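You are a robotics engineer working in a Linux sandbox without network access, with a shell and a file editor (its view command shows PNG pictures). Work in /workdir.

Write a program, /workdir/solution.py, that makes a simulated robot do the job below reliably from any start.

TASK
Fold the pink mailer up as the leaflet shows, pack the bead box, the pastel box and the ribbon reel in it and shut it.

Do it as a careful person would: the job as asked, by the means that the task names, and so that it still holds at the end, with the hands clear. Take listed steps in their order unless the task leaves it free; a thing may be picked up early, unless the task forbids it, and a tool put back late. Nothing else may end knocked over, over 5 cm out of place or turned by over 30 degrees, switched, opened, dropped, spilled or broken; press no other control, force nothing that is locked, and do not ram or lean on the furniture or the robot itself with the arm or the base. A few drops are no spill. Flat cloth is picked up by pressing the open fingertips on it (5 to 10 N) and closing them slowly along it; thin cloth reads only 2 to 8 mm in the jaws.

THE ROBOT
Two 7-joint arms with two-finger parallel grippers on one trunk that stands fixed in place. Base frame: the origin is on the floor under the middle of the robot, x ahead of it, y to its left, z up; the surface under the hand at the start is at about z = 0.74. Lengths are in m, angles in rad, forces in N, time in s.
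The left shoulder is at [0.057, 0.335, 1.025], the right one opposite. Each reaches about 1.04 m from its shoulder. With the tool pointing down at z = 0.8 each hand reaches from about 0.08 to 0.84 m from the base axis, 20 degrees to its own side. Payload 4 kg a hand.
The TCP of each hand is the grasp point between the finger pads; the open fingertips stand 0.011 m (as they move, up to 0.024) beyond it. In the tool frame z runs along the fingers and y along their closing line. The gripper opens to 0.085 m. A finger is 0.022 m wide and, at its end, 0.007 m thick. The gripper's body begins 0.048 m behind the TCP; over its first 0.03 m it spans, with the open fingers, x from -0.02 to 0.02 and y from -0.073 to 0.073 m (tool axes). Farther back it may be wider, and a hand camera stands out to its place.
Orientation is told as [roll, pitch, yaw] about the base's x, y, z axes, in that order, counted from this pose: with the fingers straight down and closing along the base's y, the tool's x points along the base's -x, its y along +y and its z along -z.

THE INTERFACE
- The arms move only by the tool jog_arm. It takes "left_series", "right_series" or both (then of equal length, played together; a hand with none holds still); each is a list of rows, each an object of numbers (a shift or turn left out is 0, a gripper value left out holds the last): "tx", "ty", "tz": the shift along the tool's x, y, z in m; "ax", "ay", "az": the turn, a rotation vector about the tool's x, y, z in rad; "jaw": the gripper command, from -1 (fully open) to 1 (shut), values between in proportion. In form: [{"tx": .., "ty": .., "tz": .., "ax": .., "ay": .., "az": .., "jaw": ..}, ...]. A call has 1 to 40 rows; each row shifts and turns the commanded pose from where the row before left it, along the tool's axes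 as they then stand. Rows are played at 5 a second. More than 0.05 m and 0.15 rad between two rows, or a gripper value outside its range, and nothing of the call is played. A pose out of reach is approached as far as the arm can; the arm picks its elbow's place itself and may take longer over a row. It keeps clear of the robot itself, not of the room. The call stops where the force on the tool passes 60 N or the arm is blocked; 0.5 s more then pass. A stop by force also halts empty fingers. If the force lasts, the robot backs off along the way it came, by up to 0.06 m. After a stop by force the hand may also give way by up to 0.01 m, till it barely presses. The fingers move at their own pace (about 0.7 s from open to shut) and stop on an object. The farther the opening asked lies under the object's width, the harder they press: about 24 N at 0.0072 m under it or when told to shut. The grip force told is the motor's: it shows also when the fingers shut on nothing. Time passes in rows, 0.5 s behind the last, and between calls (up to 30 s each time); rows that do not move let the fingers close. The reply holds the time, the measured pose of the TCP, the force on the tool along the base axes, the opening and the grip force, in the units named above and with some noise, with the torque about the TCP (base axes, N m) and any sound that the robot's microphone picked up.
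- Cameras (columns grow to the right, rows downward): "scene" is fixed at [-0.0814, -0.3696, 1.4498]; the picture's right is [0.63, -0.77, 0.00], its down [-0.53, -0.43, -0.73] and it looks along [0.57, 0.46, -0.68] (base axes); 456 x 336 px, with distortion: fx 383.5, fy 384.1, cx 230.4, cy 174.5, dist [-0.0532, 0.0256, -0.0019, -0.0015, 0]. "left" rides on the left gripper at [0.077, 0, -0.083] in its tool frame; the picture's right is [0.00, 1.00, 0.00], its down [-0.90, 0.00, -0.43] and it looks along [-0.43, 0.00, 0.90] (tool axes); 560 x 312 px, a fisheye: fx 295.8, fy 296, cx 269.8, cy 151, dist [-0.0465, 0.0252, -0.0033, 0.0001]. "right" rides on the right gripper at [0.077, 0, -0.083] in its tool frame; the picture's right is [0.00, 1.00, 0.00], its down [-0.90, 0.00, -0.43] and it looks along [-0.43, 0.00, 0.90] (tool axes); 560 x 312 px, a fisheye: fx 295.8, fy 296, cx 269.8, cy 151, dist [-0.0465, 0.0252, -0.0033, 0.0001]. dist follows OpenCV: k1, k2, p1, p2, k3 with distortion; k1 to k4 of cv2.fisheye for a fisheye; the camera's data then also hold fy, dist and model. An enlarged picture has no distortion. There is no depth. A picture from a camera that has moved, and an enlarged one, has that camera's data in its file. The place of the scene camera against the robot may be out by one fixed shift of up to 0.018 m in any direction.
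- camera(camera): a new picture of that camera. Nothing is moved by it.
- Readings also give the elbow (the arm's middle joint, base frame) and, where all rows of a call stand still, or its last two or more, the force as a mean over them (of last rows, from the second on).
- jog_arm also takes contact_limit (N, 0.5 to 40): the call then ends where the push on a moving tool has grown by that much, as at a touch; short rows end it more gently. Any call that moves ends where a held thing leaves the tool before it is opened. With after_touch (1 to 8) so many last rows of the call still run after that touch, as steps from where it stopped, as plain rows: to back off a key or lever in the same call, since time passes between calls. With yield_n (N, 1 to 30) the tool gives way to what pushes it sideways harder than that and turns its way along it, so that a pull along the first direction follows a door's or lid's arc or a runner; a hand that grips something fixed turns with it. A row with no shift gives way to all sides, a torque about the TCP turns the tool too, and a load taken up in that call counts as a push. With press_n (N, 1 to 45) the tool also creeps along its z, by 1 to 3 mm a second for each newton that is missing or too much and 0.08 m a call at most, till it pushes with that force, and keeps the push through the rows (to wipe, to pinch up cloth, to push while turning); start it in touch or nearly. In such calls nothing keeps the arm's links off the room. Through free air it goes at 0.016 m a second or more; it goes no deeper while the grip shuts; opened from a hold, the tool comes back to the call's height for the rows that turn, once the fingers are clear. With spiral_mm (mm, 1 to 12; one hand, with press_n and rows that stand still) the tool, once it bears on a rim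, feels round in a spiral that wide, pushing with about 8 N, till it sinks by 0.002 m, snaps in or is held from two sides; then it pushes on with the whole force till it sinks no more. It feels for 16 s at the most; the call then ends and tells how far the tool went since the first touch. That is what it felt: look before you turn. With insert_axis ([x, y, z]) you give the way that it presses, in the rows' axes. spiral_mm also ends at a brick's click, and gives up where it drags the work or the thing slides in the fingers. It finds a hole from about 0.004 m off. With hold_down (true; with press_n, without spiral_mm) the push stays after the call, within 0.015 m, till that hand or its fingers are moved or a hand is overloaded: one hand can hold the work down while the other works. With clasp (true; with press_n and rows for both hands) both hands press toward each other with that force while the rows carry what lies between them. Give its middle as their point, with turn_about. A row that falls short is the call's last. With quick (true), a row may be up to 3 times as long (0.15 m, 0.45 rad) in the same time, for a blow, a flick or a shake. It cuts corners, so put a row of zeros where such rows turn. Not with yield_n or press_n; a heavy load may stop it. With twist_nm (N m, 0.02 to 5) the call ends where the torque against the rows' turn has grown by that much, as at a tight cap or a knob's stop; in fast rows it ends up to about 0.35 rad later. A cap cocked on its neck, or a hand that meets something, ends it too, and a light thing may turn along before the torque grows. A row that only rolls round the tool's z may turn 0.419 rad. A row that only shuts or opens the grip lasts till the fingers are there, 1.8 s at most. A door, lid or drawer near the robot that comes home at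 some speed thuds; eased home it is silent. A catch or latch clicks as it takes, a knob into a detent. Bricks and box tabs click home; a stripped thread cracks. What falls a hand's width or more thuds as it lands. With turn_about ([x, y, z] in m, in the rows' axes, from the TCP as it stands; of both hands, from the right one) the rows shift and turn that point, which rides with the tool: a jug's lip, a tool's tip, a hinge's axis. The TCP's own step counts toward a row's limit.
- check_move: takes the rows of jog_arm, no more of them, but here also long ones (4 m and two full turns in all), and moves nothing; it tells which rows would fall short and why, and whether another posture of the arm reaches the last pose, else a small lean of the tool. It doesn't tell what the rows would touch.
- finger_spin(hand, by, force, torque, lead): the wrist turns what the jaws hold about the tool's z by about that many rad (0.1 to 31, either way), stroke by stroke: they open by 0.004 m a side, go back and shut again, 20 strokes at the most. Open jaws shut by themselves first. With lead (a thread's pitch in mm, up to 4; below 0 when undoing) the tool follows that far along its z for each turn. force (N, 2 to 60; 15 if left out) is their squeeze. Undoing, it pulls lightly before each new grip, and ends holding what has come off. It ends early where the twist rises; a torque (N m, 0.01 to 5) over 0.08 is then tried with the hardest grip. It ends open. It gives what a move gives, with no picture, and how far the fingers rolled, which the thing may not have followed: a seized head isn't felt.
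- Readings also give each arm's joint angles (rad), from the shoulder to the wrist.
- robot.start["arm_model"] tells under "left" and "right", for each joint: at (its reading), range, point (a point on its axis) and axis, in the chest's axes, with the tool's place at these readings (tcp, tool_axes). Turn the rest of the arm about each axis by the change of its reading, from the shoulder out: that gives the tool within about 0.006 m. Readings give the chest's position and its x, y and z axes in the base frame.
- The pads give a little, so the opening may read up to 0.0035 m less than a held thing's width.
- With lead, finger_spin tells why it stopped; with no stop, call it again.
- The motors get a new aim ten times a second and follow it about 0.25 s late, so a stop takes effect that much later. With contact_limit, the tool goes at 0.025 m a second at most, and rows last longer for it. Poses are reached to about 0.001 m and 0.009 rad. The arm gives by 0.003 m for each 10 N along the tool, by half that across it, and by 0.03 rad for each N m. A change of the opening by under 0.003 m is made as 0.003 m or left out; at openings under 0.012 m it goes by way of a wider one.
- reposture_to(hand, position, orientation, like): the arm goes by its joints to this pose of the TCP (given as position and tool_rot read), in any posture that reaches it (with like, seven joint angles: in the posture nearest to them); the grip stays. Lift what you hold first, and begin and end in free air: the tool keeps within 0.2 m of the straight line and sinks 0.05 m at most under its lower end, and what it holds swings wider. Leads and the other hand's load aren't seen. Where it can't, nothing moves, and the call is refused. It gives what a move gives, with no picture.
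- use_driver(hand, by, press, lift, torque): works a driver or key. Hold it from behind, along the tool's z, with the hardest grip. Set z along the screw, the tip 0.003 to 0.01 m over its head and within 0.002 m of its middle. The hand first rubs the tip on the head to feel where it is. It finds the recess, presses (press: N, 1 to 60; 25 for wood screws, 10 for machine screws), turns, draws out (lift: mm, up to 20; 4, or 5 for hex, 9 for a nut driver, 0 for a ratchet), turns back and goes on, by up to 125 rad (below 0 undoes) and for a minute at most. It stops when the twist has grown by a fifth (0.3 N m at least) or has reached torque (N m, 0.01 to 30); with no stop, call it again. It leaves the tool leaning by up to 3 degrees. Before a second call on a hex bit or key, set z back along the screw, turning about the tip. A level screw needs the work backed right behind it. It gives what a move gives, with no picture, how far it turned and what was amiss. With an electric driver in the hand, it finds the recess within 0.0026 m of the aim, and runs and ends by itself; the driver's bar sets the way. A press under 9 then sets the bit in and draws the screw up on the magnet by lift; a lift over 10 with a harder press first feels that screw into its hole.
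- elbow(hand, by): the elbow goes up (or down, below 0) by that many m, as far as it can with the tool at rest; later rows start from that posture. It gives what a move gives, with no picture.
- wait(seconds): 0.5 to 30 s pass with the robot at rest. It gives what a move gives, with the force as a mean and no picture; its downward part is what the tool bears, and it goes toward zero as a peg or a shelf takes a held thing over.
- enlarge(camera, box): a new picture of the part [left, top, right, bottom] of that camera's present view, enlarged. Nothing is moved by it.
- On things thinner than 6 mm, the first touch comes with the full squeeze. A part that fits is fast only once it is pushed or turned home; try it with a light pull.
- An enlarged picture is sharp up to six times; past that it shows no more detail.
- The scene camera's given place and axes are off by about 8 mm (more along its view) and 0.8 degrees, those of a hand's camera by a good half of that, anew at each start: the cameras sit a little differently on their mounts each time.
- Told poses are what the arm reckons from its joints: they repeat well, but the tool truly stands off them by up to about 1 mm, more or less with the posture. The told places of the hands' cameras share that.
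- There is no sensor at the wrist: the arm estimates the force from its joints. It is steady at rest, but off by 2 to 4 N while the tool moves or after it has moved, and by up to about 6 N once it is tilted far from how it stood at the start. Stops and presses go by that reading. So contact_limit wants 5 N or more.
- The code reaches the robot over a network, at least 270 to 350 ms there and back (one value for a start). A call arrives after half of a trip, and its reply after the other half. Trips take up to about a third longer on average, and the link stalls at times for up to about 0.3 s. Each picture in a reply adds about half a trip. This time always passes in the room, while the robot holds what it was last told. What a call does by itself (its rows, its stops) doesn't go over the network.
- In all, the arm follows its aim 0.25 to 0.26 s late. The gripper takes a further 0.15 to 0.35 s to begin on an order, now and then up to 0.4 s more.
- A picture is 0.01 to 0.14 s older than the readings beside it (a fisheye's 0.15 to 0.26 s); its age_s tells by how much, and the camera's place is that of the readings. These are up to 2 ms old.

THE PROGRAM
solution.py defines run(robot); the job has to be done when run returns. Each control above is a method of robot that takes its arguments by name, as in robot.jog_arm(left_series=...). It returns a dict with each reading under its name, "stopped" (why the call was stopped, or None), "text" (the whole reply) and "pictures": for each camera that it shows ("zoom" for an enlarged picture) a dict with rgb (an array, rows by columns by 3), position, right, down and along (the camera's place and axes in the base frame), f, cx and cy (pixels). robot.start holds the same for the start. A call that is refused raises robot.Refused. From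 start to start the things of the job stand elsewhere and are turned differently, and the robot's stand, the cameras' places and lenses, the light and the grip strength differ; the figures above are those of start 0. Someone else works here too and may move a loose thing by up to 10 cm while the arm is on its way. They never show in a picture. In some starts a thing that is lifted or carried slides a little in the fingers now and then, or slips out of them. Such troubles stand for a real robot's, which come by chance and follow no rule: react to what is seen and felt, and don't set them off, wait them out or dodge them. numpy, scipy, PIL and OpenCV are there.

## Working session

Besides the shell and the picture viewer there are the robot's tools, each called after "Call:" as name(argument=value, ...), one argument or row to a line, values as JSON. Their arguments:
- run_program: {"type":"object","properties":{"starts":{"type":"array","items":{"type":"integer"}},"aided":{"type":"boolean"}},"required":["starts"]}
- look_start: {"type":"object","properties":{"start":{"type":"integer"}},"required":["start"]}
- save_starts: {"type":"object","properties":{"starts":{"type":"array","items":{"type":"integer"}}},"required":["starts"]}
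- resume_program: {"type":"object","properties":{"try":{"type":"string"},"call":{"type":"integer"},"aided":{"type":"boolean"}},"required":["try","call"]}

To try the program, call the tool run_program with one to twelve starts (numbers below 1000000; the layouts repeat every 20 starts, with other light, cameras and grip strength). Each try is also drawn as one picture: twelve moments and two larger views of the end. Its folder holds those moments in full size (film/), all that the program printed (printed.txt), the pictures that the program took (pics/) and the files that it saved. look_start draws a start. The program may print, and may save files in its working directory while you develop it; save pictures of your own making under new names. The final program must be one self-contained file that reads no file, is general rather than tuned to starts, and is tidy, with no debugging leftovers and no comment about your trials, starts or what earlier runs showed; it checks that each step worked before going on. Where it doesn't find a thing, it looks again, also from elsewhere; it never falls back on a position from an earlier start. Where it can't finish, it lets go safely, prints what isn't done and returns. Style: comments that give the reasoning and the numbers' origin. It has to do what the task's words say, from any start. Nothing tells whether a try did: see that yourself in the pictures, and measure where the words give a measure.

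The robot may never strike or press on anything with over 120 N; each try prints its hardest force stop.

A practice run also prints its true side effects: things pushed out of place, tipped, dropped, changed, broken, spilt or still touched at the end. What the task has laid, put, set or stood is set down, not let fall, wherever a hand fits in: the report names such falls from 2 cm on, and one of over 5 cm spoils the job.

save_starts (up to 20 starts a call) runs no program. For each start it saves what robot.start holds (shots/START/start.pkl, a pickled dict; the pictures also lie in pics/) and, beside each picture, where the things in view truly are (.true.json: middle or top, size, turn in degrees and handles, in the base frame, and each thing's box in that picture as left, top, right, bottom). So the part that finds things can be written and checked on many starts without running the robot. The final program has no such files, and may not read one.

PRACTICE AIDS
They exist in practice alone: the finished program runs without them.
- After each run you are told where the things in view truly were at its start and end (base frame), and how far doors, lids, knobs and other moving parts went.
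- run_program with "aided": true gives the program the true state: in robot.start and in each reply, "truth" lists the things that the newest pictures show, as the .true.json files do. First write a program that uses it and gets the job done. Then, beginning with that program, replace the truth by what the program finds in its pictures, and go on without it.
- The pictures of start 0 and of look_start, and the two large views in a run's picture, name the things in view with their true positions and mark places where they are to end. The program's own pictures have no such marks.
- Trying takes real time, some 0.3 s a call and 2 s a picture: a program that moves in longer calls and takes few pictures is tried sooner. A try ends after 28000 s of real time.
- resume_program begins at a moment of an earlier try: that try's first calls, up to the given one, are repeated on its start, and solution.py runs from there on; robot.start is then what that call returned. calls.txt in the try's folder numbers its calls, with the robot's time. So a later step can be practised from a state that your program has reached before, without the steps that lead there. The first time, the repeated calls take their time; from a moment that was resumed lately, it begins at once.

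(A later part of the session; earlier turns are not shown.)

View /workdir/dev/a.png

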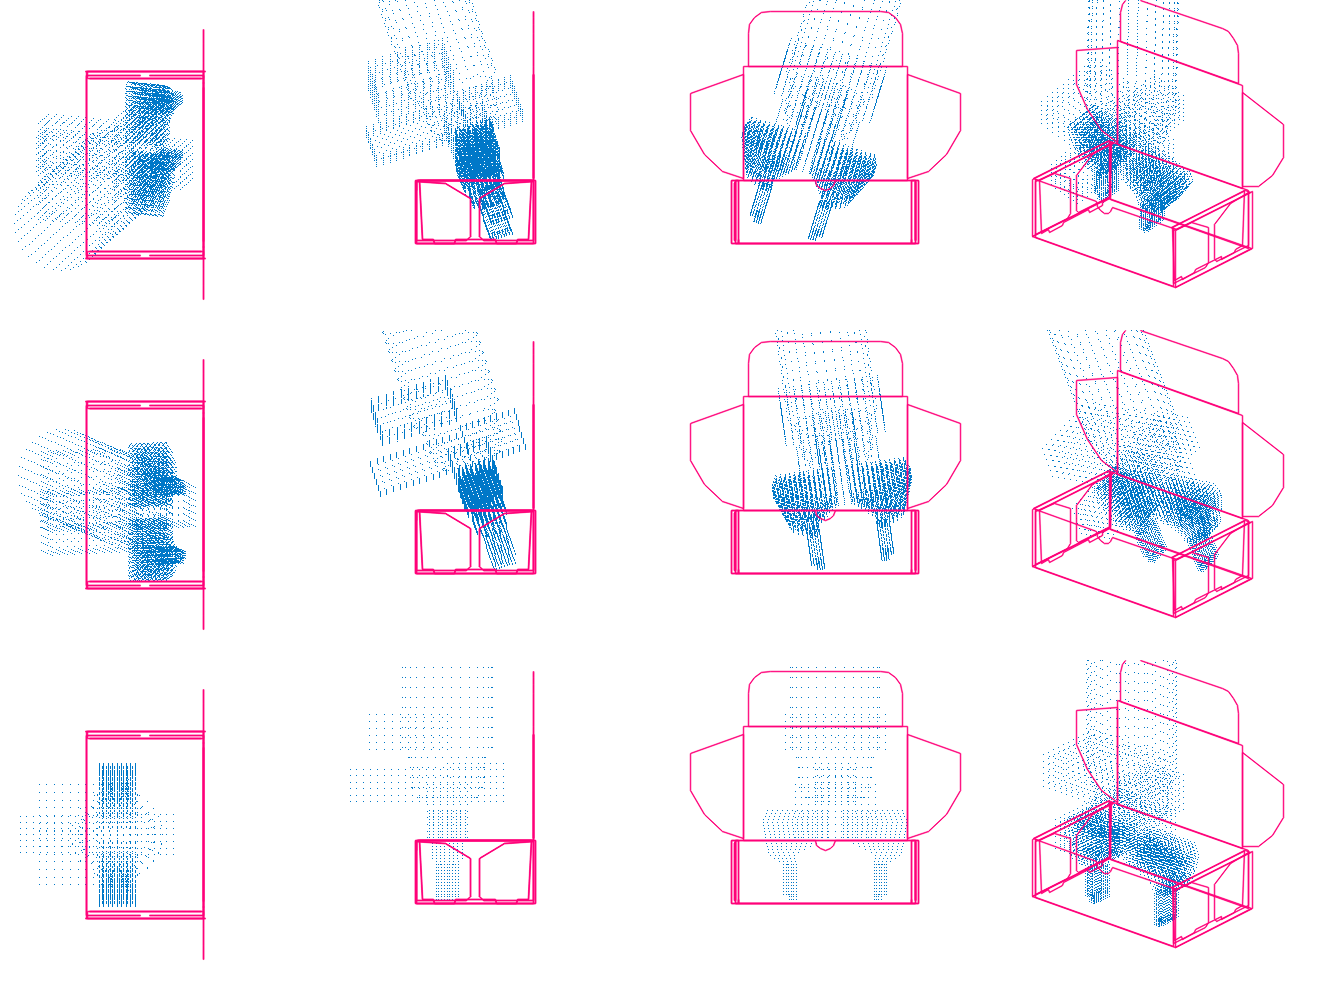

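Call:
run_program(
  starts=[11,0,9,18],
  aided=true,
)

```text
start 11: the program ran to its end; ended at 93 s after 39 calls; force stops 0; side effects: none; picture: runs/035_start11/film.png
truly, at the start (base frame, m): pink mailer middle [0.406, 0.041, 0.741], turned -82.0 degrees; bead box middle [0.427, -0.313, 0.749], turned 42.0 degrees; pink mailer inside top [0.41, 0.041, 0.743], turned -82.0 degrees; pastel box middle [0.556, 0.334, 0.748], turned -3.0 degrees; ribbon reel middle [0.589, -0.267, 0.749], turned 51.0 degrees; pink mailer left back ear middle [0.479, 0.168, 0.741], turned to 0.0 degrees (shut 90.0, open 0.0); pink mailer left lid wing middle [0.57, 0.169, 0.741], turned to 0.0 degrees (shut 90.0, open 0.0); pink mailer left outer wall middle [0.389, 0.165, 0.741], turned to -0.0 degrees (shut 90.0, open 0.0); pink mailer left wall top middle [0.385, 0.199, 0.741], turned to 0.0 degrees (shut 90.0, open 0.0); pink mailer left inner wall middle [0.38, 0.233, 0.741], turned to 0.0 degrees (shut 90.0, open 0.0); pink mailer back wall middle [0.495, 0.053, 0.741], turned to -0.0 degrees (shut 90.0, open 0.0); pink mailer lid middle [0.584, 0.064, 0.741], turned to -0.0 degrees (shut 90.0, open 0.0); pink mailer tuck flap middle [0.668, 0.076, 0.741], turned to -0.0 degrees (shut 90.0, open 0.0); pink mailer right inner wall middle [0.431, -0.152, 0.741], turned to 0.0 degrees (shut 90.0, open 0.0); pink mailer left front ear middle [0.302, 0.144, 0.741], turned to -0.0 degrees (shut 90.0, open 0.0); pink mailer right wall top middle [0.427, -0.118, 0.741], turned to 0.0 degrees (shut 90.0, open 0.0)
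truly, at the end (base frame, m): pink mailer middle [0.422, 0.011, 0.741], turned -90.0 degrees; bead box middle [0.427, -0.313, 0.749], turned 42.0 degrees; pink mailer inside top [0.426, 0.011, 0.743], turned -90.0 degrees; pastel box middle [0.556, 0.334, 0.748], turned -3.0 degrees; ribbon reel middle [0.589, -0.267, 0.749], turned 51.0 degrees; pink mailer front wall middle [0.332, 0.011, 0.748], turned to 11.1 degrees (shut 90.0, open 0.0); pink mailer right front ear middle [0.334, -0.105, 0.747], turned to 0.1 degrees (shut 90.0, open 0.0); pink mailer right outer wall middle [0.422, -0.114, 0.742], turned to 0.1 degrees (shut 90.0, open 0.0); pink mailer right wall top middle [0.423, -0.149, 0.742], turned to -0.1 degrees (shut 90.0, open 0.0); pink mailer left front ear middle [0.332, 0.127, 0.747], turned to 0.0 degrees (shut 90.0, open 0.0); pink mailer back wall middle [0.512, 0.012, 0.742], turned to 0.1 degrees (shut 90.0, open 0.0); pink mailer left outer wall middle [0.421, 0.136, 0.742], turned to 0.7 degrees (shut 90.0, open 0.0); pink mailer right back ear middle [0.512, -0.104, 0.742], turned to 0.0 degrees (shut 90.0, open 0.0); pink mailer right inner wall middle [0.423, -0.183, 0.742], turned to -0.0 degrees (shut 90.0, open 0.0); pink mailer left inner wall middle [0.42, 0.205, 0.743], turned to -0.0 degrees (shut 90.0, open 0.0); pink mailer left wall top middle [0.421, 0.171, 0.742], turned to -0.0 degrees (shut 90.0, open 0.0)
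truly, parts that move: pink mailer left back ear turns from 90 (shut) to 0 (open) degrees: 0 at the start, 0 to 0.4 on the way, 0.4 at the end; pink mailer left lid wing turns from 90 (shut) to 0 (open) degrees: 0 at the start, 0 to 0 on the way, 0 at the end; pink mailer left outer wall turns from 90 (shut) to 0 (open) degrees: -0 at the start, -0 to 0.7 on the way, 0.7 at the end; pink mailer left wall top turns from 90 (shut) to 0 (open) degrees: 0 at the start, 0 to 0 on the way, -0 at the end; pink mailer left inner wall turns from 90 (shut) to 0 (open) degrees: 0 at the start, 0 to 0 on the way, -0 at the end; pink mailer back wall turns from 90 (shut) to 0 (open) degrees: -0 at the start, -0 to 0.1 on the way, 0.1 at the end; pink mailer lid turns from 90 (shut) to 0 (open) degrees: -0 at the start, -0.1 to -0 on the way, -0.1 at the end; pink mailer tuck flap turns from 90 (shut) to 0 (open) degrees: -0 at the start, -0 to -0 on the way, -0 at the end
TROUBLE the right hand has lost its hold ['fold:1243', 'back_wall:812', 'pinch_front:785', 'check_grips:205']

start 0: the program ran to its end; ended at 36 s after 20 calls; force stops 0; side effects: bead box was let fall 3 cm into its place; picture: runs/035_start0/film.png
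truly, at the start (base frame, m): pink mailer middle [0.395, 0.078, 0.741], turned -73.0 degrees; bead box middle [0.291, -0.147, 0.749], turned -56.0 degrees; pink mailer inside top [0.399, 0.08, 0.743], turned -73.0 degrees; pastel box middle [0.413, 0.37, 0.748], turned -97.0 degrees; ribbon reel middle [0.409, -0.231, 0.749], turned 136.0 degrees; pink mailer right inner wall middle [0.453, -0.107, 0.741], turned to 0.0 degrees (shut 90.0, open 0.0); pink mailer right wall top middle [0.442, -0.074, 0.741], turned to 0.0 degrees (shut 90.0, open 0.0); pink mailer right outer wall middle [0.432, -0.041, 0.741], turned to -0.0 degrees (shut 90.0, open 0.0); pink mailer right back ear middle [0.514, -0.006, 0.741], turned to 0.0 degrees (shut 90.0, open 0.0); pink mailer right front ear middle [0.344, -0.059, 0.741], turned to -0.0 degrees (shut 90.0, open 0.0); pink mailer left back ear middle [0.445, 0.216, 0.741], turned to 0.0 degrees (shut 90.0, open 0.0); pink mailer right lid wing middle [0.598, 0.031, 0.741], turned to 0.0 degrees (shut 90.0, open 0.0); pink mailer left lid wing middle [0.535, 0.232, 0.741], turned to 0.0 degrees (shut 90.0, open 0.0); pink mailer left wall top middle [0.347, 0.231, 0.741], turned to 0.0 degrees (shut 90.0, open 0.0); pink mailer left inner wall middle [0.337, 0.264, 0.741], turned to 0.0 degrees (shut 90.0, open 0.0); pink mailer left outer wall middle [0.358, 0.198, 0.741], turned to -0.0 degrees (shut 90.0, open 0.0)
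truly, at the end (base frame, m): pink mailer middle [0.395, 0.078, 0.741], turned -73.0 degrees; bead box middle [0.291, -0.149, 0.749], turned -56.0 degrees; pink mailer inside top [0.399, 0.08, 0.743], turned -73.0 degrees; pastel box middle [0.413, 0.37, 0.748], turned -97.0 degrees; ribbon reel middle [0.409, -0.231, 0.749], turned 136.0 degrees; pink mailer right front ear middle [0.344, -0.059, 0.741], turned to -0.0 degrees (shut 90.0, open 0.0); pink mailer right inner wall middle [0.453, -0.107, 0.741], turned to 0.0 degrees (shut 90.0, open 0.0); pink mailer right wall top middle [0.442, -0.074, 0.741], turned to 0.0 degrees (shut 90.0, open 0.0); pink mailer right outer wall middle [0.432, -0.041, 0.741], turned to -0.0 degrees (shut 90.0, open 0.0); pink mailer left inner wall middle [0.337, 0.264, 0.741], turned to 0.0 degrees (shut 90.0, open 0.0); pink mailer left wall top middle [0.347, 0.231, 0.741], turned to 0.0 degrees (shut 90.0, open 0.0); pink mailer front wall middle [0.309, 0.051, 0.741], turned to 0.0 degrees (shut 90.0, open 0.0); pink mailer left outer wall middle [0.358, 0.198, 0.741], turned to -0.0 degrees (shut 90.0, open 0.0); pink mailer left back ear middle [0.445, 0.216, 0.741], turned to 0.0 degrees (shut 90.0, open 0.0); pink mailer left front ear middle [0.275, 0.163, 0.741], turned to -0.0 degrees (shut 90.0, open 0.0); pink mailer left lid wing middle [0.535, 0.232, 0.741], turned to 0.0 degrees (shut 90.0, open 0.0)
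truly, parts that move: pink mailer right inner wall turns from 90 (shut) to 0 (open) degrees: 0 at the start, 0 to 0 on the way, 0 at the end; pink mailer right wall top turns from 90 (shut) to 0 (open) degrees: 0 at the start, 0 to 0 on the way, 0 at the end; pink mailer right outer wall turns from 90 (shut) to 0 (open) degrees: -0 at the start, -0 to -0 on the way, -0 at the end; pink mailer right back ear turns from 90 (shut) to 0 (open) degrees: 0 at the start, 0 to 0 on the way, 0 at the end; pink mailer right front ear turns from 90 (shut) to 0 (open) degrees: -0 at the start, -0 to -0 on the way, -0 at the end; pink mailer left back ear turns from 90 (shut) to 0 (open) degrees: 0 at the start, 0 to 0 on the way, 0 at the end; pink mailer right lid wing turns from 90 (shut) to 0 (open) degrees: 0 at the start, 0 to 0 on the way, 0 at the end; pink mailer left lid wing turns from 90 (shut) to 0 (open) degrees: 0 at the start, 0 to 0 on the way, 0 at the end
TROUBLE the right hand has lost its hold ['make_room:1220', 'travel:214', 'play:196', 'check_grips:205']

start 9: the program ran to its end; ended at 653 s after 260 calls; force stops 0; side effects: none; picture: runs/035_start9/film.png
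truly, at the start (base frame, m): pink mailer middle [0.453, 0.08, 0.741], turned 27.0 degrees; bead box middle [0.272, -0.222, 0.749], turned 44.0 degrees; pink mailer inside top [0.451, 0.083, 0.743], turned 27.0 degrees; pastel box middle [0.59, 0.286, 0.748], turned 124.0 degrees; ribbon reel middle [0.504, -0.208, 0.749], turned -17.0 degrees; pink mailer right back ear middle [0.515, 0.212, 0.741], turned to 0.0 degrees (shut 90.0, open 0.0); pink mailer front wall middle [0.494, -0.001, 0.741], turned to 0.0 degrees (shut 90.0, open 0.0); pink mailer left front ear middle [0.39, -0.053, 0.741], turned to -0.0 degrees (shut 90.0, open 0.0); pink mailer right outer wall middle [0.564, 0.137, 0.741], turned to -0.0 degrees (shut 90.0, open 0.0); pink mailer right wall top middle [0.595, 0.152, 0.741], turned to 0.0 degrees (shut 90.0, open 0.0); pink mailer right lid wing middle [0.464, 0.288, 0.741], turned to 0.0 degrees (shut 90.0, open 0.0); pink mailer back wall middle [0.411, 0.16, 0.741], turned to -0.0 degrees (shut 90.0, open 0.0); pink mailer right inner wall middle [0.625, 0.168, 0.741], turned to 0.0 degrees (shut 90.0, open 0.0); pink mailer lid middle [0.371, 0.239, 0.741], turned to -0.0 degrees (shut 90.0, open 0.0); pink mailer right front ear middle [0.597, 0.053, 0.741], turned to -0.0 degrees (shut 90.0, open 0.0); mailer leaflet middle [0.775, 0.017, 0.873], turned -88.0 degrees
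truly, at the end (base frame, m): pastel box middle [0.427, 0.038, 0.751], turned 86.0 degrees; pink mailer right wall top middle [0.451, -0.046, 0.805], turned to 87.7 degrees (shut 90.0, open 0.0); pink mailer right lid wing middle [0.45, -0.038, 0.784], turned to 88.9 degrees (shut 90.0, open 0.0); pink mailer right outer wall middle [0.451, -0.049, 0.773], turned to 89.6 degrees (shut 90.0, open 0.0); pink mailer lid middle [0.456, 0.044, 0.807], turned to 86.0 degrees (shut 90.0, open 0.0); pink mailer right inner wall middle [0.451, -0.042, 0.774], turned to 91.6 degrees (shut 90.0, open 0.0); pink mailer tuck flap middle [0.399, 0.048, 0.782], turned to 93.4 degrees (shut 90.0, open 0.0); pink mailer left wall top middle [0.461, 0.135, 0.804], turned to 93.7 degrees (shut 90.0, open 0.0); pink mailer front wall middle [0.397, 0.048, 0.773], turned to 89.3 degrees (shut 90.0, open 0.0); pink mailer left inner wall middle [0.461, 0.131, 0.773], turned to 85.6 degrees (shut 90.0, open 0.0); pink mailer left outer wall middle [0.461, 0.138, 0.773], turned to 89.6 degrees (shut 90.0, open 0.0); pink mailer back wall middle [0.514, 0.041, 0.773], turned to 91.2 degrees (shut 90.0, open 0.0); owl wing middle [0.488, -0.515, 0.745], turned -76.0 degrees; mailer leaflet middle [0.777, 0.009, 0.873], turned -88.0 degrees; owl beak middle [0.596, -0.531, 0.745], turned -55.0 degrees
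truly, parts that move: pink mailer right back ear turns from 90 (shut) to 0 (open) degrees: 0 at the start, -36.1 to 157.8 on the way, 89.5 at the end; pink mailer front wall turns from 90 (shut) to 0 (open) degrees: 0 at the start, 0 to 138.5 on the way, 89.3 at the end; pink mailer left front ear turns from 90 (shut) to 0 (open) degrees: -0 at the start, -7.7 to 163.8 on the way, 89.5 at the end; pink mailer right outer wall turns from 90 (shut) to 0 (open) degrees: -0 at the start, -0.1 to 90.4 on the way, 89.6 at the end; pink mailer right wall top turns from 90 (shut) to 0 (open) degrees: 0 at the start, 0 to 98.7 on the way, 87.7 at the end; pink mailer right lid wing turns from 90 (shut) to 0 (open) degrees: 0 at the start, 0 to 153.8 on the way, 88.9 at the end; pink mailer back wall turns from 90 (shut) to 0 (open) degrees: -0 at the start, -0 to 150.2 on the way, 91.2 at the end; pink mailer right inner wall turns from 90 (shut) to 0 (open) degrees: 0 at the start, 0 to 109 on the way, 91.6 at the end

start 18: the program ran to its end; ended at 387 s after 166 calls; force stops 1, the hardest at 74 N; side effects: order box flap is still touched; order box right roll is still touched; order ribbon is still touched; order box lid is still touched; picture: runs/035_start18/film.png
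truly, at the start (base frame, m): pink mailer middle [0.485, 0.052, 0.741], turned -63.0 degrees; bead box middle [0.585, -0.259, 0.749], turned 125.0 degrees; pink mailer inside top [0.489, 0.054, 0.743], turned -63.0 degrees; pastel box middle [0.711, 0.324, 0.748], turned -129.0 degrees; ribbon reel middle [0.721, -0.139, 0.749], turned -65.0 degrees; pink mailer left back ear middle [0.511, 0.197, 0.741], turned to 0.0 degrees (shut 90.0, open 0.0); pink mailer left outer wall middle [0.428, 0.163, 0.741], turned to -0.0 degrees (shut 90.0, open 0.0); pink mailer left wall top middle [0.412, 0.194, 0.741], turned to 0.0 degrees (shut 90.0, open 0.0); pink mailer left lid wing middle [0.597, 0.229, 0.741], turned to 0.0 degrees (shut 90.0, open 0.0); pink mailer left inner wall middle [0.396, 0.225, 0.741], turned to 0.0 degrees (shut 90.0, open 0.0); pink mailer back wall middle [0.566, 0.094, 0.741], turned to -0.0 degrees (shut 90.0, open 0.0); pink mailer right inner wall middle [0.574, -0.12, 0.741], turned to 0.0 degrees (shut 90.0, open 0.0); pink mailer lid middle [0.645, 0.135, 0.741], turned to -0.0 degrees (shut 90.0, open 0.0); pink mailer right front ear middle [0.459, -0.092, 0.741], turned to -0.0 degrees (shut 90.0, open 0.0); pink mailer right wall top middle [0.559, -0.09, 0.741], turned to 0.0 degrees (shut 90.0, open 0.0); pink mailer left front ear middle [0.353, 0.115, 0.741], turned to -0.0 degrees (shut 90.0, open 0.0)
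truly, at the end (base frame, m): pink mailer middle [0.417, 0.079, 0.787], turned -127.0 degrees; bead box middle [0.463, 0.097, 0.77], turned 143.0 degrees; pink mailer inside top [0.42, 0.076, 0.785], turned -127.0 degrees; pastel box middle [0.711, 0.324, 0.748], turned -129.0 degrees; pink mailer lid middle [0.469, 0.04, 0.827], turned to 82.2 degrees (shut 90.0, open 0.0); pink mailer back wall middle [0.467, 0.041, 0.758], turned to 85.0 degrees (shut 90.0, open 0.0); pink mailer right lid wing middle [0.408, -0.046, 0.829], turned to -9.9 degrees (shut 90.0, open 0.0); pink mailer right wall top middle [0.402, -0.023, 0.826], turned to 93.6 degrees (shut 90.0, open 0.0); pink mailer right back ear middle [0.4, -0.022, 0.779], turned to 89.5 degrees (shut 90.0, open 0.0); pink mailer right inner wall middle [0.385, -0.005, 0.807], turned to 85.7 degrees (shut 90.0, open 0.0); pink mailer right outer wall middle [0.381, -0.011, 0.807], turned to 89.6 degrees (shut 90.0, open 0.0); pink mailer right front ear middle [0.366, 0.004, 0.831], turned to 89.5 degrees (shut 90.0, open 0.0); pink mailer tuck flap middle [0.444, 0.058, 0.906], turned to -10.4 degrees (shut 90.0, open 0.0); pink mailer left front ear middle [0.474, 0.148, 0.831], turned to 89.5 degrees (shut 90.0, open 0.0); pink mailer front wall middle [0.408, 0.085, 0.853], turned to 90.8 degrees (shut 90.0, open 0.0); pink mailer left wall top middle [0.511, 0.121, 0.826], turned to 94.5 degrees (shut 90.0, open 0.0)
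truly, parts that move: pink mailer left back ear turns from 90 (shut) to 0 (open) degrees: 0 at the start, -43 to 158.1 on the way, 89.5 at the end; pink mailer left outer wall turns from 90 (shut) to 0 (open) degrees: -0 at the start, -0 to 90.4 on the way, 89.6 at the end; pink mailer left wall top turns from 90 (shut) to 0 (open) degrees: 0 at the start, 0 to 99.4 on the way, 94.5 at the end; pink mailer left lid wing turns from 90 (shut) to 0 (open) degrees: 0 at the start, 0 to 0 on the way, 0 at the end; pink mailer left inner wall turns from 90 (shut) to 0 (open) degrees: 0 at the start, 0 to 110.1 on the way, 91.5 at the end; pink mailer back wall turns from 90 (shut) to 0 (open) degrees: -0 at the start, -0 to 152.1 on the way, 85 at the end; pink mailer right inner wall turns from 90 (shut) to 0 (open) degrees: 0 at the start, 0 to 110.1 on the way, 85.7 at the end; pink mailer lid turns from 90 (shut) to 0 (open) degrees: -0 at the start, -0.1 to 82.3 on the way, 82.2 at the end
   STOP 166 stopped in row 1 (right hand): the force on the tool passed its limit at 74 N (the readings are from after the
TROUBLE a move was stopped: stopped in row 1 (right hand): the force on the tool passed its limit at 74 N (the readings are from after the stop); the commanded pose is now the measured one ['pack:1236', 'put_in:980', 'go:703', 'travel:219']
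```

```bash
cd /workdir/runs; for s in 11 0; do echo == $s; cat 035_start$s/notes.txt; done; echo == 9; cut -c1-260 035_start9/notes.txt
```

```text
== 11
#12 plan [411.  10.] [450.  10.] [] t=20.9 fL 1,1,3 fR 0,1,-1 | M 406,41,0 y8 t0 | 
#14 look [405.8  41.1   7.6] misfit 0.003 t=None fL 1,-0,4 fR -1,0,0 | M 406,41,0 y8 t0 |  || 
#22 look [411.1   9.4   0.5] misfit 0.003 t=None fL -1,1,3 fR 0,0,1 | M 411,9,0 y1 t0 |  || 
#28 lift 1 t=58.5 fL -0,0,2 fR 0,-3,28 | M 416,11,0 y0 t0 | 
#30 lift 2 t=63.7 fL -16,3,7 fR 3,-2,27 | M 418,11,0 y0 t0 | FW33
#37 look [421.2  11.6   0.4] misfit 0.171 t=None fL 1,2,1 fR 0,0,1 | M 422,11,0 y0 t0 | FW11 || F80
#39 at trouble t=92.8 fL 0,-0,1 fR 1,0,1 | M 422,11,0 y0 t0 | FW11
== 0
#12 plan [363.   0.] [450.   0.] ['bead box', 'ribbon reel'] t=21.0 fL 2,-0,1 fR -2,2,-1 | M 395,78,0 y17 t0 | 
#15 bead box at [ 292.1 -148.1] yaw 124 fit 0.95 t=None fL -0,-2,1 fR -2,2,-1 | M 395,78,0 y17 t0 |  || true [ 291. -147.  749.] -56.0
#18 gripped 42.0 t=33.8 fL -0,1,0 fR -2,2,-1 | M 395,78,0 y17 t0 | 
#20 at trouble t=35.7 fL 0,1,1 fR -0,3,-0 | M 395,78,0 y17 t0 | 
== 9
#12 plan [363.  40.] [450.  40.] ['ribbon reel', 'pastel box'] t=22.1 fL -1,-3,3 fR -2,-0,-2 | M 453,80,0 y117 t0 | 
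#15 ribbon reel at [ 505.8 -208.2] yaw -0 fit 0.95 t=None fL -1,-1,3 fR -3,1,-1 | M 453,80,0 y117 t0 |  || true [ 504. -208.  749.] -17.0
#18 gripped 49.7 t=35.2 fL -1,-1,3 fR -3,1,-2 | M 453,80,0 y117 t0 | 
#21 set down 1.8 t=39.5 fL -1,-1,2 fR -2,-0,-1 | M 453,80,0 y117 t0 | 
#26 pastel box at [591.1 287. ] yaw 34 fit 0.94 t=None fL -1,-0,2 fR -1,0,-1 | M 453,80,0 y117 t0 |  || true [590. 286. 748.] 124.0
#29 gripped 70.1 t=53.7 fL 1,-1,1 fR -2,0,-1 | M 453,80,0 y117 t0 | 
#33 set down 2.1 t=59.2 fL -1,-2,1 fR -1,-0,-0 | M 453,80,0 y117 t0 | 
#38 look [452.5  79.4 117.1] misfit 0.001 t=None fL -1,-1,2 fR -1,0,-1 | M 453,80,0 y117 t0 |  || 
#46 look [402.9  40.4  90.3] misfit 0.001 t=None fL 0,-2,3 fR -0,2,-2 | M 403,40,1 y90 t0 |  || 
#55 look [364.3  40.    0.1] misfit 0.003 t=None fL -0,-1,3 fR -1,-1,-1 | M 363,41,1 y0 t0 |  || 
#61 lift 1 t=144.7 fL -17,2,5 fR 3,-4,27 | M 368,42,0 y0 t0 | FW34
#63 lift 2 t=149.8 fL -3,0,0 fR 2,-5,29 | M 368,42,1 y0 t0 | FW45
#70 look [367.7  41.5   0. ] misfit 0.004 t=None fL -2,-1,3 fR -0,1,-2 | M 367,42,0 y0 t0 | FW82 || F81
#75 lifted t=186.1 fL 1,-4,2 fR -0,1,-1 | M 360,32,110 y0 t30 | FW73
#77 lowered t=190.3 fL 0,-2,0 fR -1,-1,-1 | M 362,40,11 y0 t10 | BW3 FW100 LID2
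#83 100 t=205.2 fL 3,-4,3 fR -3,-2,21 | M 363,38,0 y-1 t0 | BW93 FW82 LID10
#97 short 0.0 t=233.1 fL -1,-3,15 fR -0,-0,19 | M 362,38,0 y-1 t0 | BW150 FW82 LBE-36 LID2 RBE-36
#102 look [362.5  37.9  -0.9] misfit 0.015 t=None fL -1,-1,3 fR -1,-1,-1 | M 362,38,0 y-1 t0 | BW89 FW82 LBE-16 RBE-16 || F82 B89
#111 ears t=275.2 fL 0,-3,1 fR 0,-1,-1 | M 450,40,1 y0 t0 | BW80 FW90 LBE82 LFE85 RBE-16
#114 look [450.6  40.7   0. ] misfit 0.016 t=None fL 0,0,2 fR -0,-0,-3 | M 450,40,0 y0 t0 | BW80 FW82 LBE82 LFE85 RBE-16 || F82 B76 LFE80 LBE85
#122 ears t=309.0 fL 0,-1,1 fR -1,-1,-1 | M 452,40,1 y0 t0 | BW81 FW90 LBE82 LFE85 RBE81 RFE86
#125 upright t=319.5 fL -0,-1,-1 fR 1,1,0 | M 452,40,1 y0 t0 | BW89 FW90 LBE82 LFE85 RBE81 RFE86
#129 under t=327.2 fL -1,-0,8 fR 1,0,-0 | M 451,41,0 y0 t0 | BW86 FW87 LBE82 LFE85 RBE81 RFE86 RIW7 ROW18 RWT8
#132 95 t=337.9 fL 0,-1,7 fR 1,0,2 | M 451,40,0 y0 t0 | BW84 FW87 LBE82 LFE85 RBE90 RFE90 RIW11 ROW90 RWT82
#141 shut gap 9.1 t=353.7 fL 1,-1,6 fR -0,0,-4 | M 451,39,2 y0 t1 | BW86 FW87 LBE81 LFE85 RBE90 RFE90 RIW109 ROW90 RWT71
#145 eased t=364.0 fL 1,-1,4 fR -1,0,-0 | M 450,40,1 y0 t0 | BW88 FW87 LBE81 LFE85 RBE90 RFE90 RIW98 ROW90 RWT81
#146 pressed t=366.2 fL 0,-1,3 fR -2,-1,0 | M 450,40,1 y0 t0 | BW88 FW87 LBE81 LFE85 RBE90 RFE90 RIW92 ROW90 RWT88
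#150 look [451.1  40.2   0.2] misfit 0.000 t=None fL -2,-3,0 fR -1,-1,-4 | M 450,40,0 y0 t0 | BW88 FW87 LBE81 LFE85 RBE90 RFE90 RIW92 ROW90 RWT88 || LFE80 LBE85
#156 under t=388.9 fL 0,-0,2 fR 0,-1,3 | M 451,39,3 y0 t3 | BW88 FW90 LBE81 LFE85 LIW8 LOW17 LWT8 RBE90 RFE90 RIW92 ROW90 RWT88
#159 95 t=399.7 fL -2,0,4 fR -2,-2,4 | M 450,40,0 y0 t0 | BW88 FW88 LBE90 LFE90 LIW11 LOW90 LWT82 RBE90 RFE90 RIW92 ROW90 RWT88
#168 shut gap 9.1 t=414.9 fL -2,1,-5 fR -1,-0,2 | M 452,41,5 y0 t2 | BW88 FW88 LBE90 LFE90 LIW111 LOW90 LWT69 RBE90 RFE90 RIW92 ROW90 RWT88
#172 eased t=425.5 fL -1,-2,1 fR -0,0,1 | M 451,40,1 y0 t0 | BW88 FW87 LBE90 LFE90 LIW100 LOW90 LWT79 RBE90 RFE90 RIW92 ROW90 RWT88
#173 pressed t=427.6 fL -1,1,4 fR -0,-1,-0 | M 450,39,1 y0 t0 | BW88 FW88 LBE90 LFE90 LIW93 LOW90 LWT86 RBE90 RFE90 RIW92 ROW90 RWT88
#177 look [451.2  40.1  -0.1] misfit 0.000 t=None fL -0,-1,1 fR -2,-1,0 | M 450,40,0 y0 t0 | BW88 FW89 LBE90 LFE90 LIW93 LOW90 LWT86 RBE90 RFE90 RIW92 ROW90 RWT88 || 
#180 bead box at [ 272.7 -223.6] yaw 44 fit 0.99 t=None fL -1,-1,1 fR -1,-0,-2 | M 450,40,0 y0 t0 | BW88 FW89 LBE90 LFE90 LIW93 LOW90 LWT86 RBE90 RFE90 RIW92 ROW90 RWT88 || true [ 272. -222.  749.] 44.0
#183 gripped 42.0 t=449.4 fL -1,-0,-0 fR -1,0,2 | M 450,40,0 y0 t0 | BW88 FW89 LBE90 LFE90 LIW93 LOW90 LWT86 RBE90 RFE90 RIW92 ROW90 RWT88
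#186 set down 1.3 t=460.1 fL -2,-0,1 fR 0,0,0 | M 450,40,0 y0 t0 | BW89 FW89 LBE90 LFE90 LIW93 LOW90 LWT86 RBE90 RFE90 RIW92 ROW90 RWT88
#190 look [450.3  38.7   0. ] misfit 0.004 t=None fL -2,0,1 fR -0,-0,-1 | M 450,40,0 y0 t0 | BW89 FW89 LBE90 LFE90 LIW93 LOW90 LWT86 RBE90 RFE90 RIW92 ROW90 RWT88 || 
#192 ribbon reel at [ 513.6 -227.6] yaw 0 fit 0.96 t=None fL -2,1,1 fR -0,-0,-2 | M 450,40,0 y0 t0 | BW89 FW89 LBE90 LFE90 LIW93 LOW90 LWT86 RBE90 RFE90 RIW92 ROW90 RWT88 || true [ 512. -227.  749.] -17.0
#195 gripped 49.7 t=475.4 fL -1,0,2 fR -1,1,-2 | M 450,40,0 y0 t0 | BW89 FW89 LBE90 LFE90 LIW93 LOW90 LWT86 RBE90 RFE90 RIW92 ROW90 RWT88
#198 set down 1.2 t=483.4 fL -1,-0,2 fR -1,1,-2 | M 450,40,0 y0 t0 | BW89 FW89 LBE90 LFE90 LIW93 LOW90 LWT86 RBE90 RFE90 RIW92 ROW90 RWT88
#202 look [450.9  40.   -0. ] misfit 0.004 t=None fL -2,-1,2 fR -0,-0,-2 | M 450,40,0 y0 t0 | BW89 FW89 LBE90 LFE90 LIW93 LOW90 LWT86 RBE90 RFE90 RIW92 ROW90 RWT88 || 
#207 pastel box at [698.9 279. ] yaw 41 fit 0.97 t=None fL -0,1,1 fR -1,0,-2 | M 450,40,0 y0 t0 | BW89 FW89 LBE90 LFE90 LIW93 LOW90 LWT86 RBE90 RFE90 RIW92 ROW90 RWT88 || true [698. 278. 748.] 131.0
#210 gripped 70.1 t=503.6 fL -1,-1,2 fR 0,-0,-2 | M 450,40,0 y0 t0 | BW89 FW89 LBE90 LFE90 LIW93 LOW90 LWT86 RBE90 RFE90 RIW92 ROW90 RWT88
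#214 set down 2.8 t=513.0 fL -1,0,4 fR 0,-1,-3 | M 450,40,0 y0 t0 | BW89 FW89 LBE90 LFE90 LIW93 LOW90 LWT86 RBE90 RFE90 RIW92 ROW90 RWT88
#219 look [451.5  40.6   0.4] misfit 0.014 t=None fL 0,-2,3 fR 1,-0,-2 | M 450,40,0 y0 t0 | BW89 FW89 LBE90 LFE90 LIW93 LOW90 LWT86 RBE90 RFE90 RIW92 ROW90 RWT88 || 
#221 look [451.3  39.9  -0.1] misfit 0.031 t=None fL -2,-2,2 fR -3,0,-1 | M 450,40,0 y0 t0 | BW89 FW89 LBE90 LFE90 LIW93 LOW90 LWT86 RBE90 RFE90 RIW92 ROW90 RWT88 || 
#226 tuck gripped 3.1 t=543.1 fL 2,-2,2 fR -0,-0,-0 | M 452,40,0 y0 t0 | BW90 FW90 LBE90 LFE90 LIW93 LOW90 LWT86 RBE90 RFE90 RIW92 ROW90 RWT88
#232 wing in t=570.3 fL -2,-1,1 fR 2,-1,0 | M 453,38,1 y-1 t0 | BW90 FW90 LBE90 LFE90 LIW93 LLW153 LOW90 LWT86 LID-3 RBE90 RFE90 RIW92 ROW90 RWT88 TF54
#236 look [453.6  40.5   0.6] misfit 0.019 t=None fL 2,1,0 fR 0,1,-2 | M 452,40,0 y0 t0 | BW89 FW90 LBE90 LFE90 LIW93 LLW88 LOW90 LWT86 RBE90 RFE90 RIW92 ROW90 RWT88 TF54 || T55 LW88
#241 wing in t=598.4 fL -1,-1,1 fR -1,-1,-0 | M 455,41,1 y1 t0 | BW89 FW90 LBE90 LFE90 LIW93 LLW86 LOW90 LWT86 LID-3 RBE90 RFE90 RIW92 RLW154 ROW90 RWT88 TF54
#245 look [455.9  41.    0.9] misfit 0.025 t=None fL 1,-2,1 fR -0,-0,-2 | M 454,40,0 y1 t0 | BW89 FW90 LBE90 LFE90 LIW93 LLW86 LOW90 LWT86 RBE90 RFE90 RIW92 RLW88 ROW90 RWT88 TF54 || B89 T55 LW88 RW91
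#249 lid 36 t=620.0 fL -5,-1,16 fR 1,1,-0 | M 448,38,0 y-3 t0 | BW91 FW90 LBE90 LFE90 LIW86 LLW97 LOW90 LWT95 LID49 RBE90 RFE90 RIW92 RLW88 ROW90 RWT88 TF54
#253 vee 35 t=634.1 fL 3,-1,1 fR -5,0,1 | M 458,45,0 y-4 t0 | BW91 FW90 LBE90 LFE90 LIW86 LLW88 LOW90 LWT94 LID54 RBE90 RFE90 RIW92 RLW88 ROW90 RWT88 TF112
#254 vee 18 t=636.2 fL 3,-1,2 fR -4,-0,1 | M 458,44,0 y-3 t0 | BW91 FW90 LBE90 LFE90 LIW86 LLW89 LOW90 LWT94 LID70 RBE90 RFE90 RIW92 RLW89 ROW90 RWT88 TF113
#255 down t=639.5 fL 1,-1,2 fR -0,0,4 | M 456,44,0 y-3 t0 | BW91 FW89 LBE90 LFE90 LIW86 LLW89 LOW90 LWT94 LID86 RBE90 RFE90 RIW92 RLW89 ROW90 RWT88 TF94
#260 look [456.6  45.   -3.1] misfit 0.000 t=None fL 1,-2,1 fR -1,1,-2 | M 456,44,0 y-3 t0 | BW91 FW89 LBE90 LFE90 LIW86 LLW89 LOW90 LWT94 LID86 RBE90 RFE90 RIW92 RLW89 ROW90 RWT88 TF93 || LID88
```

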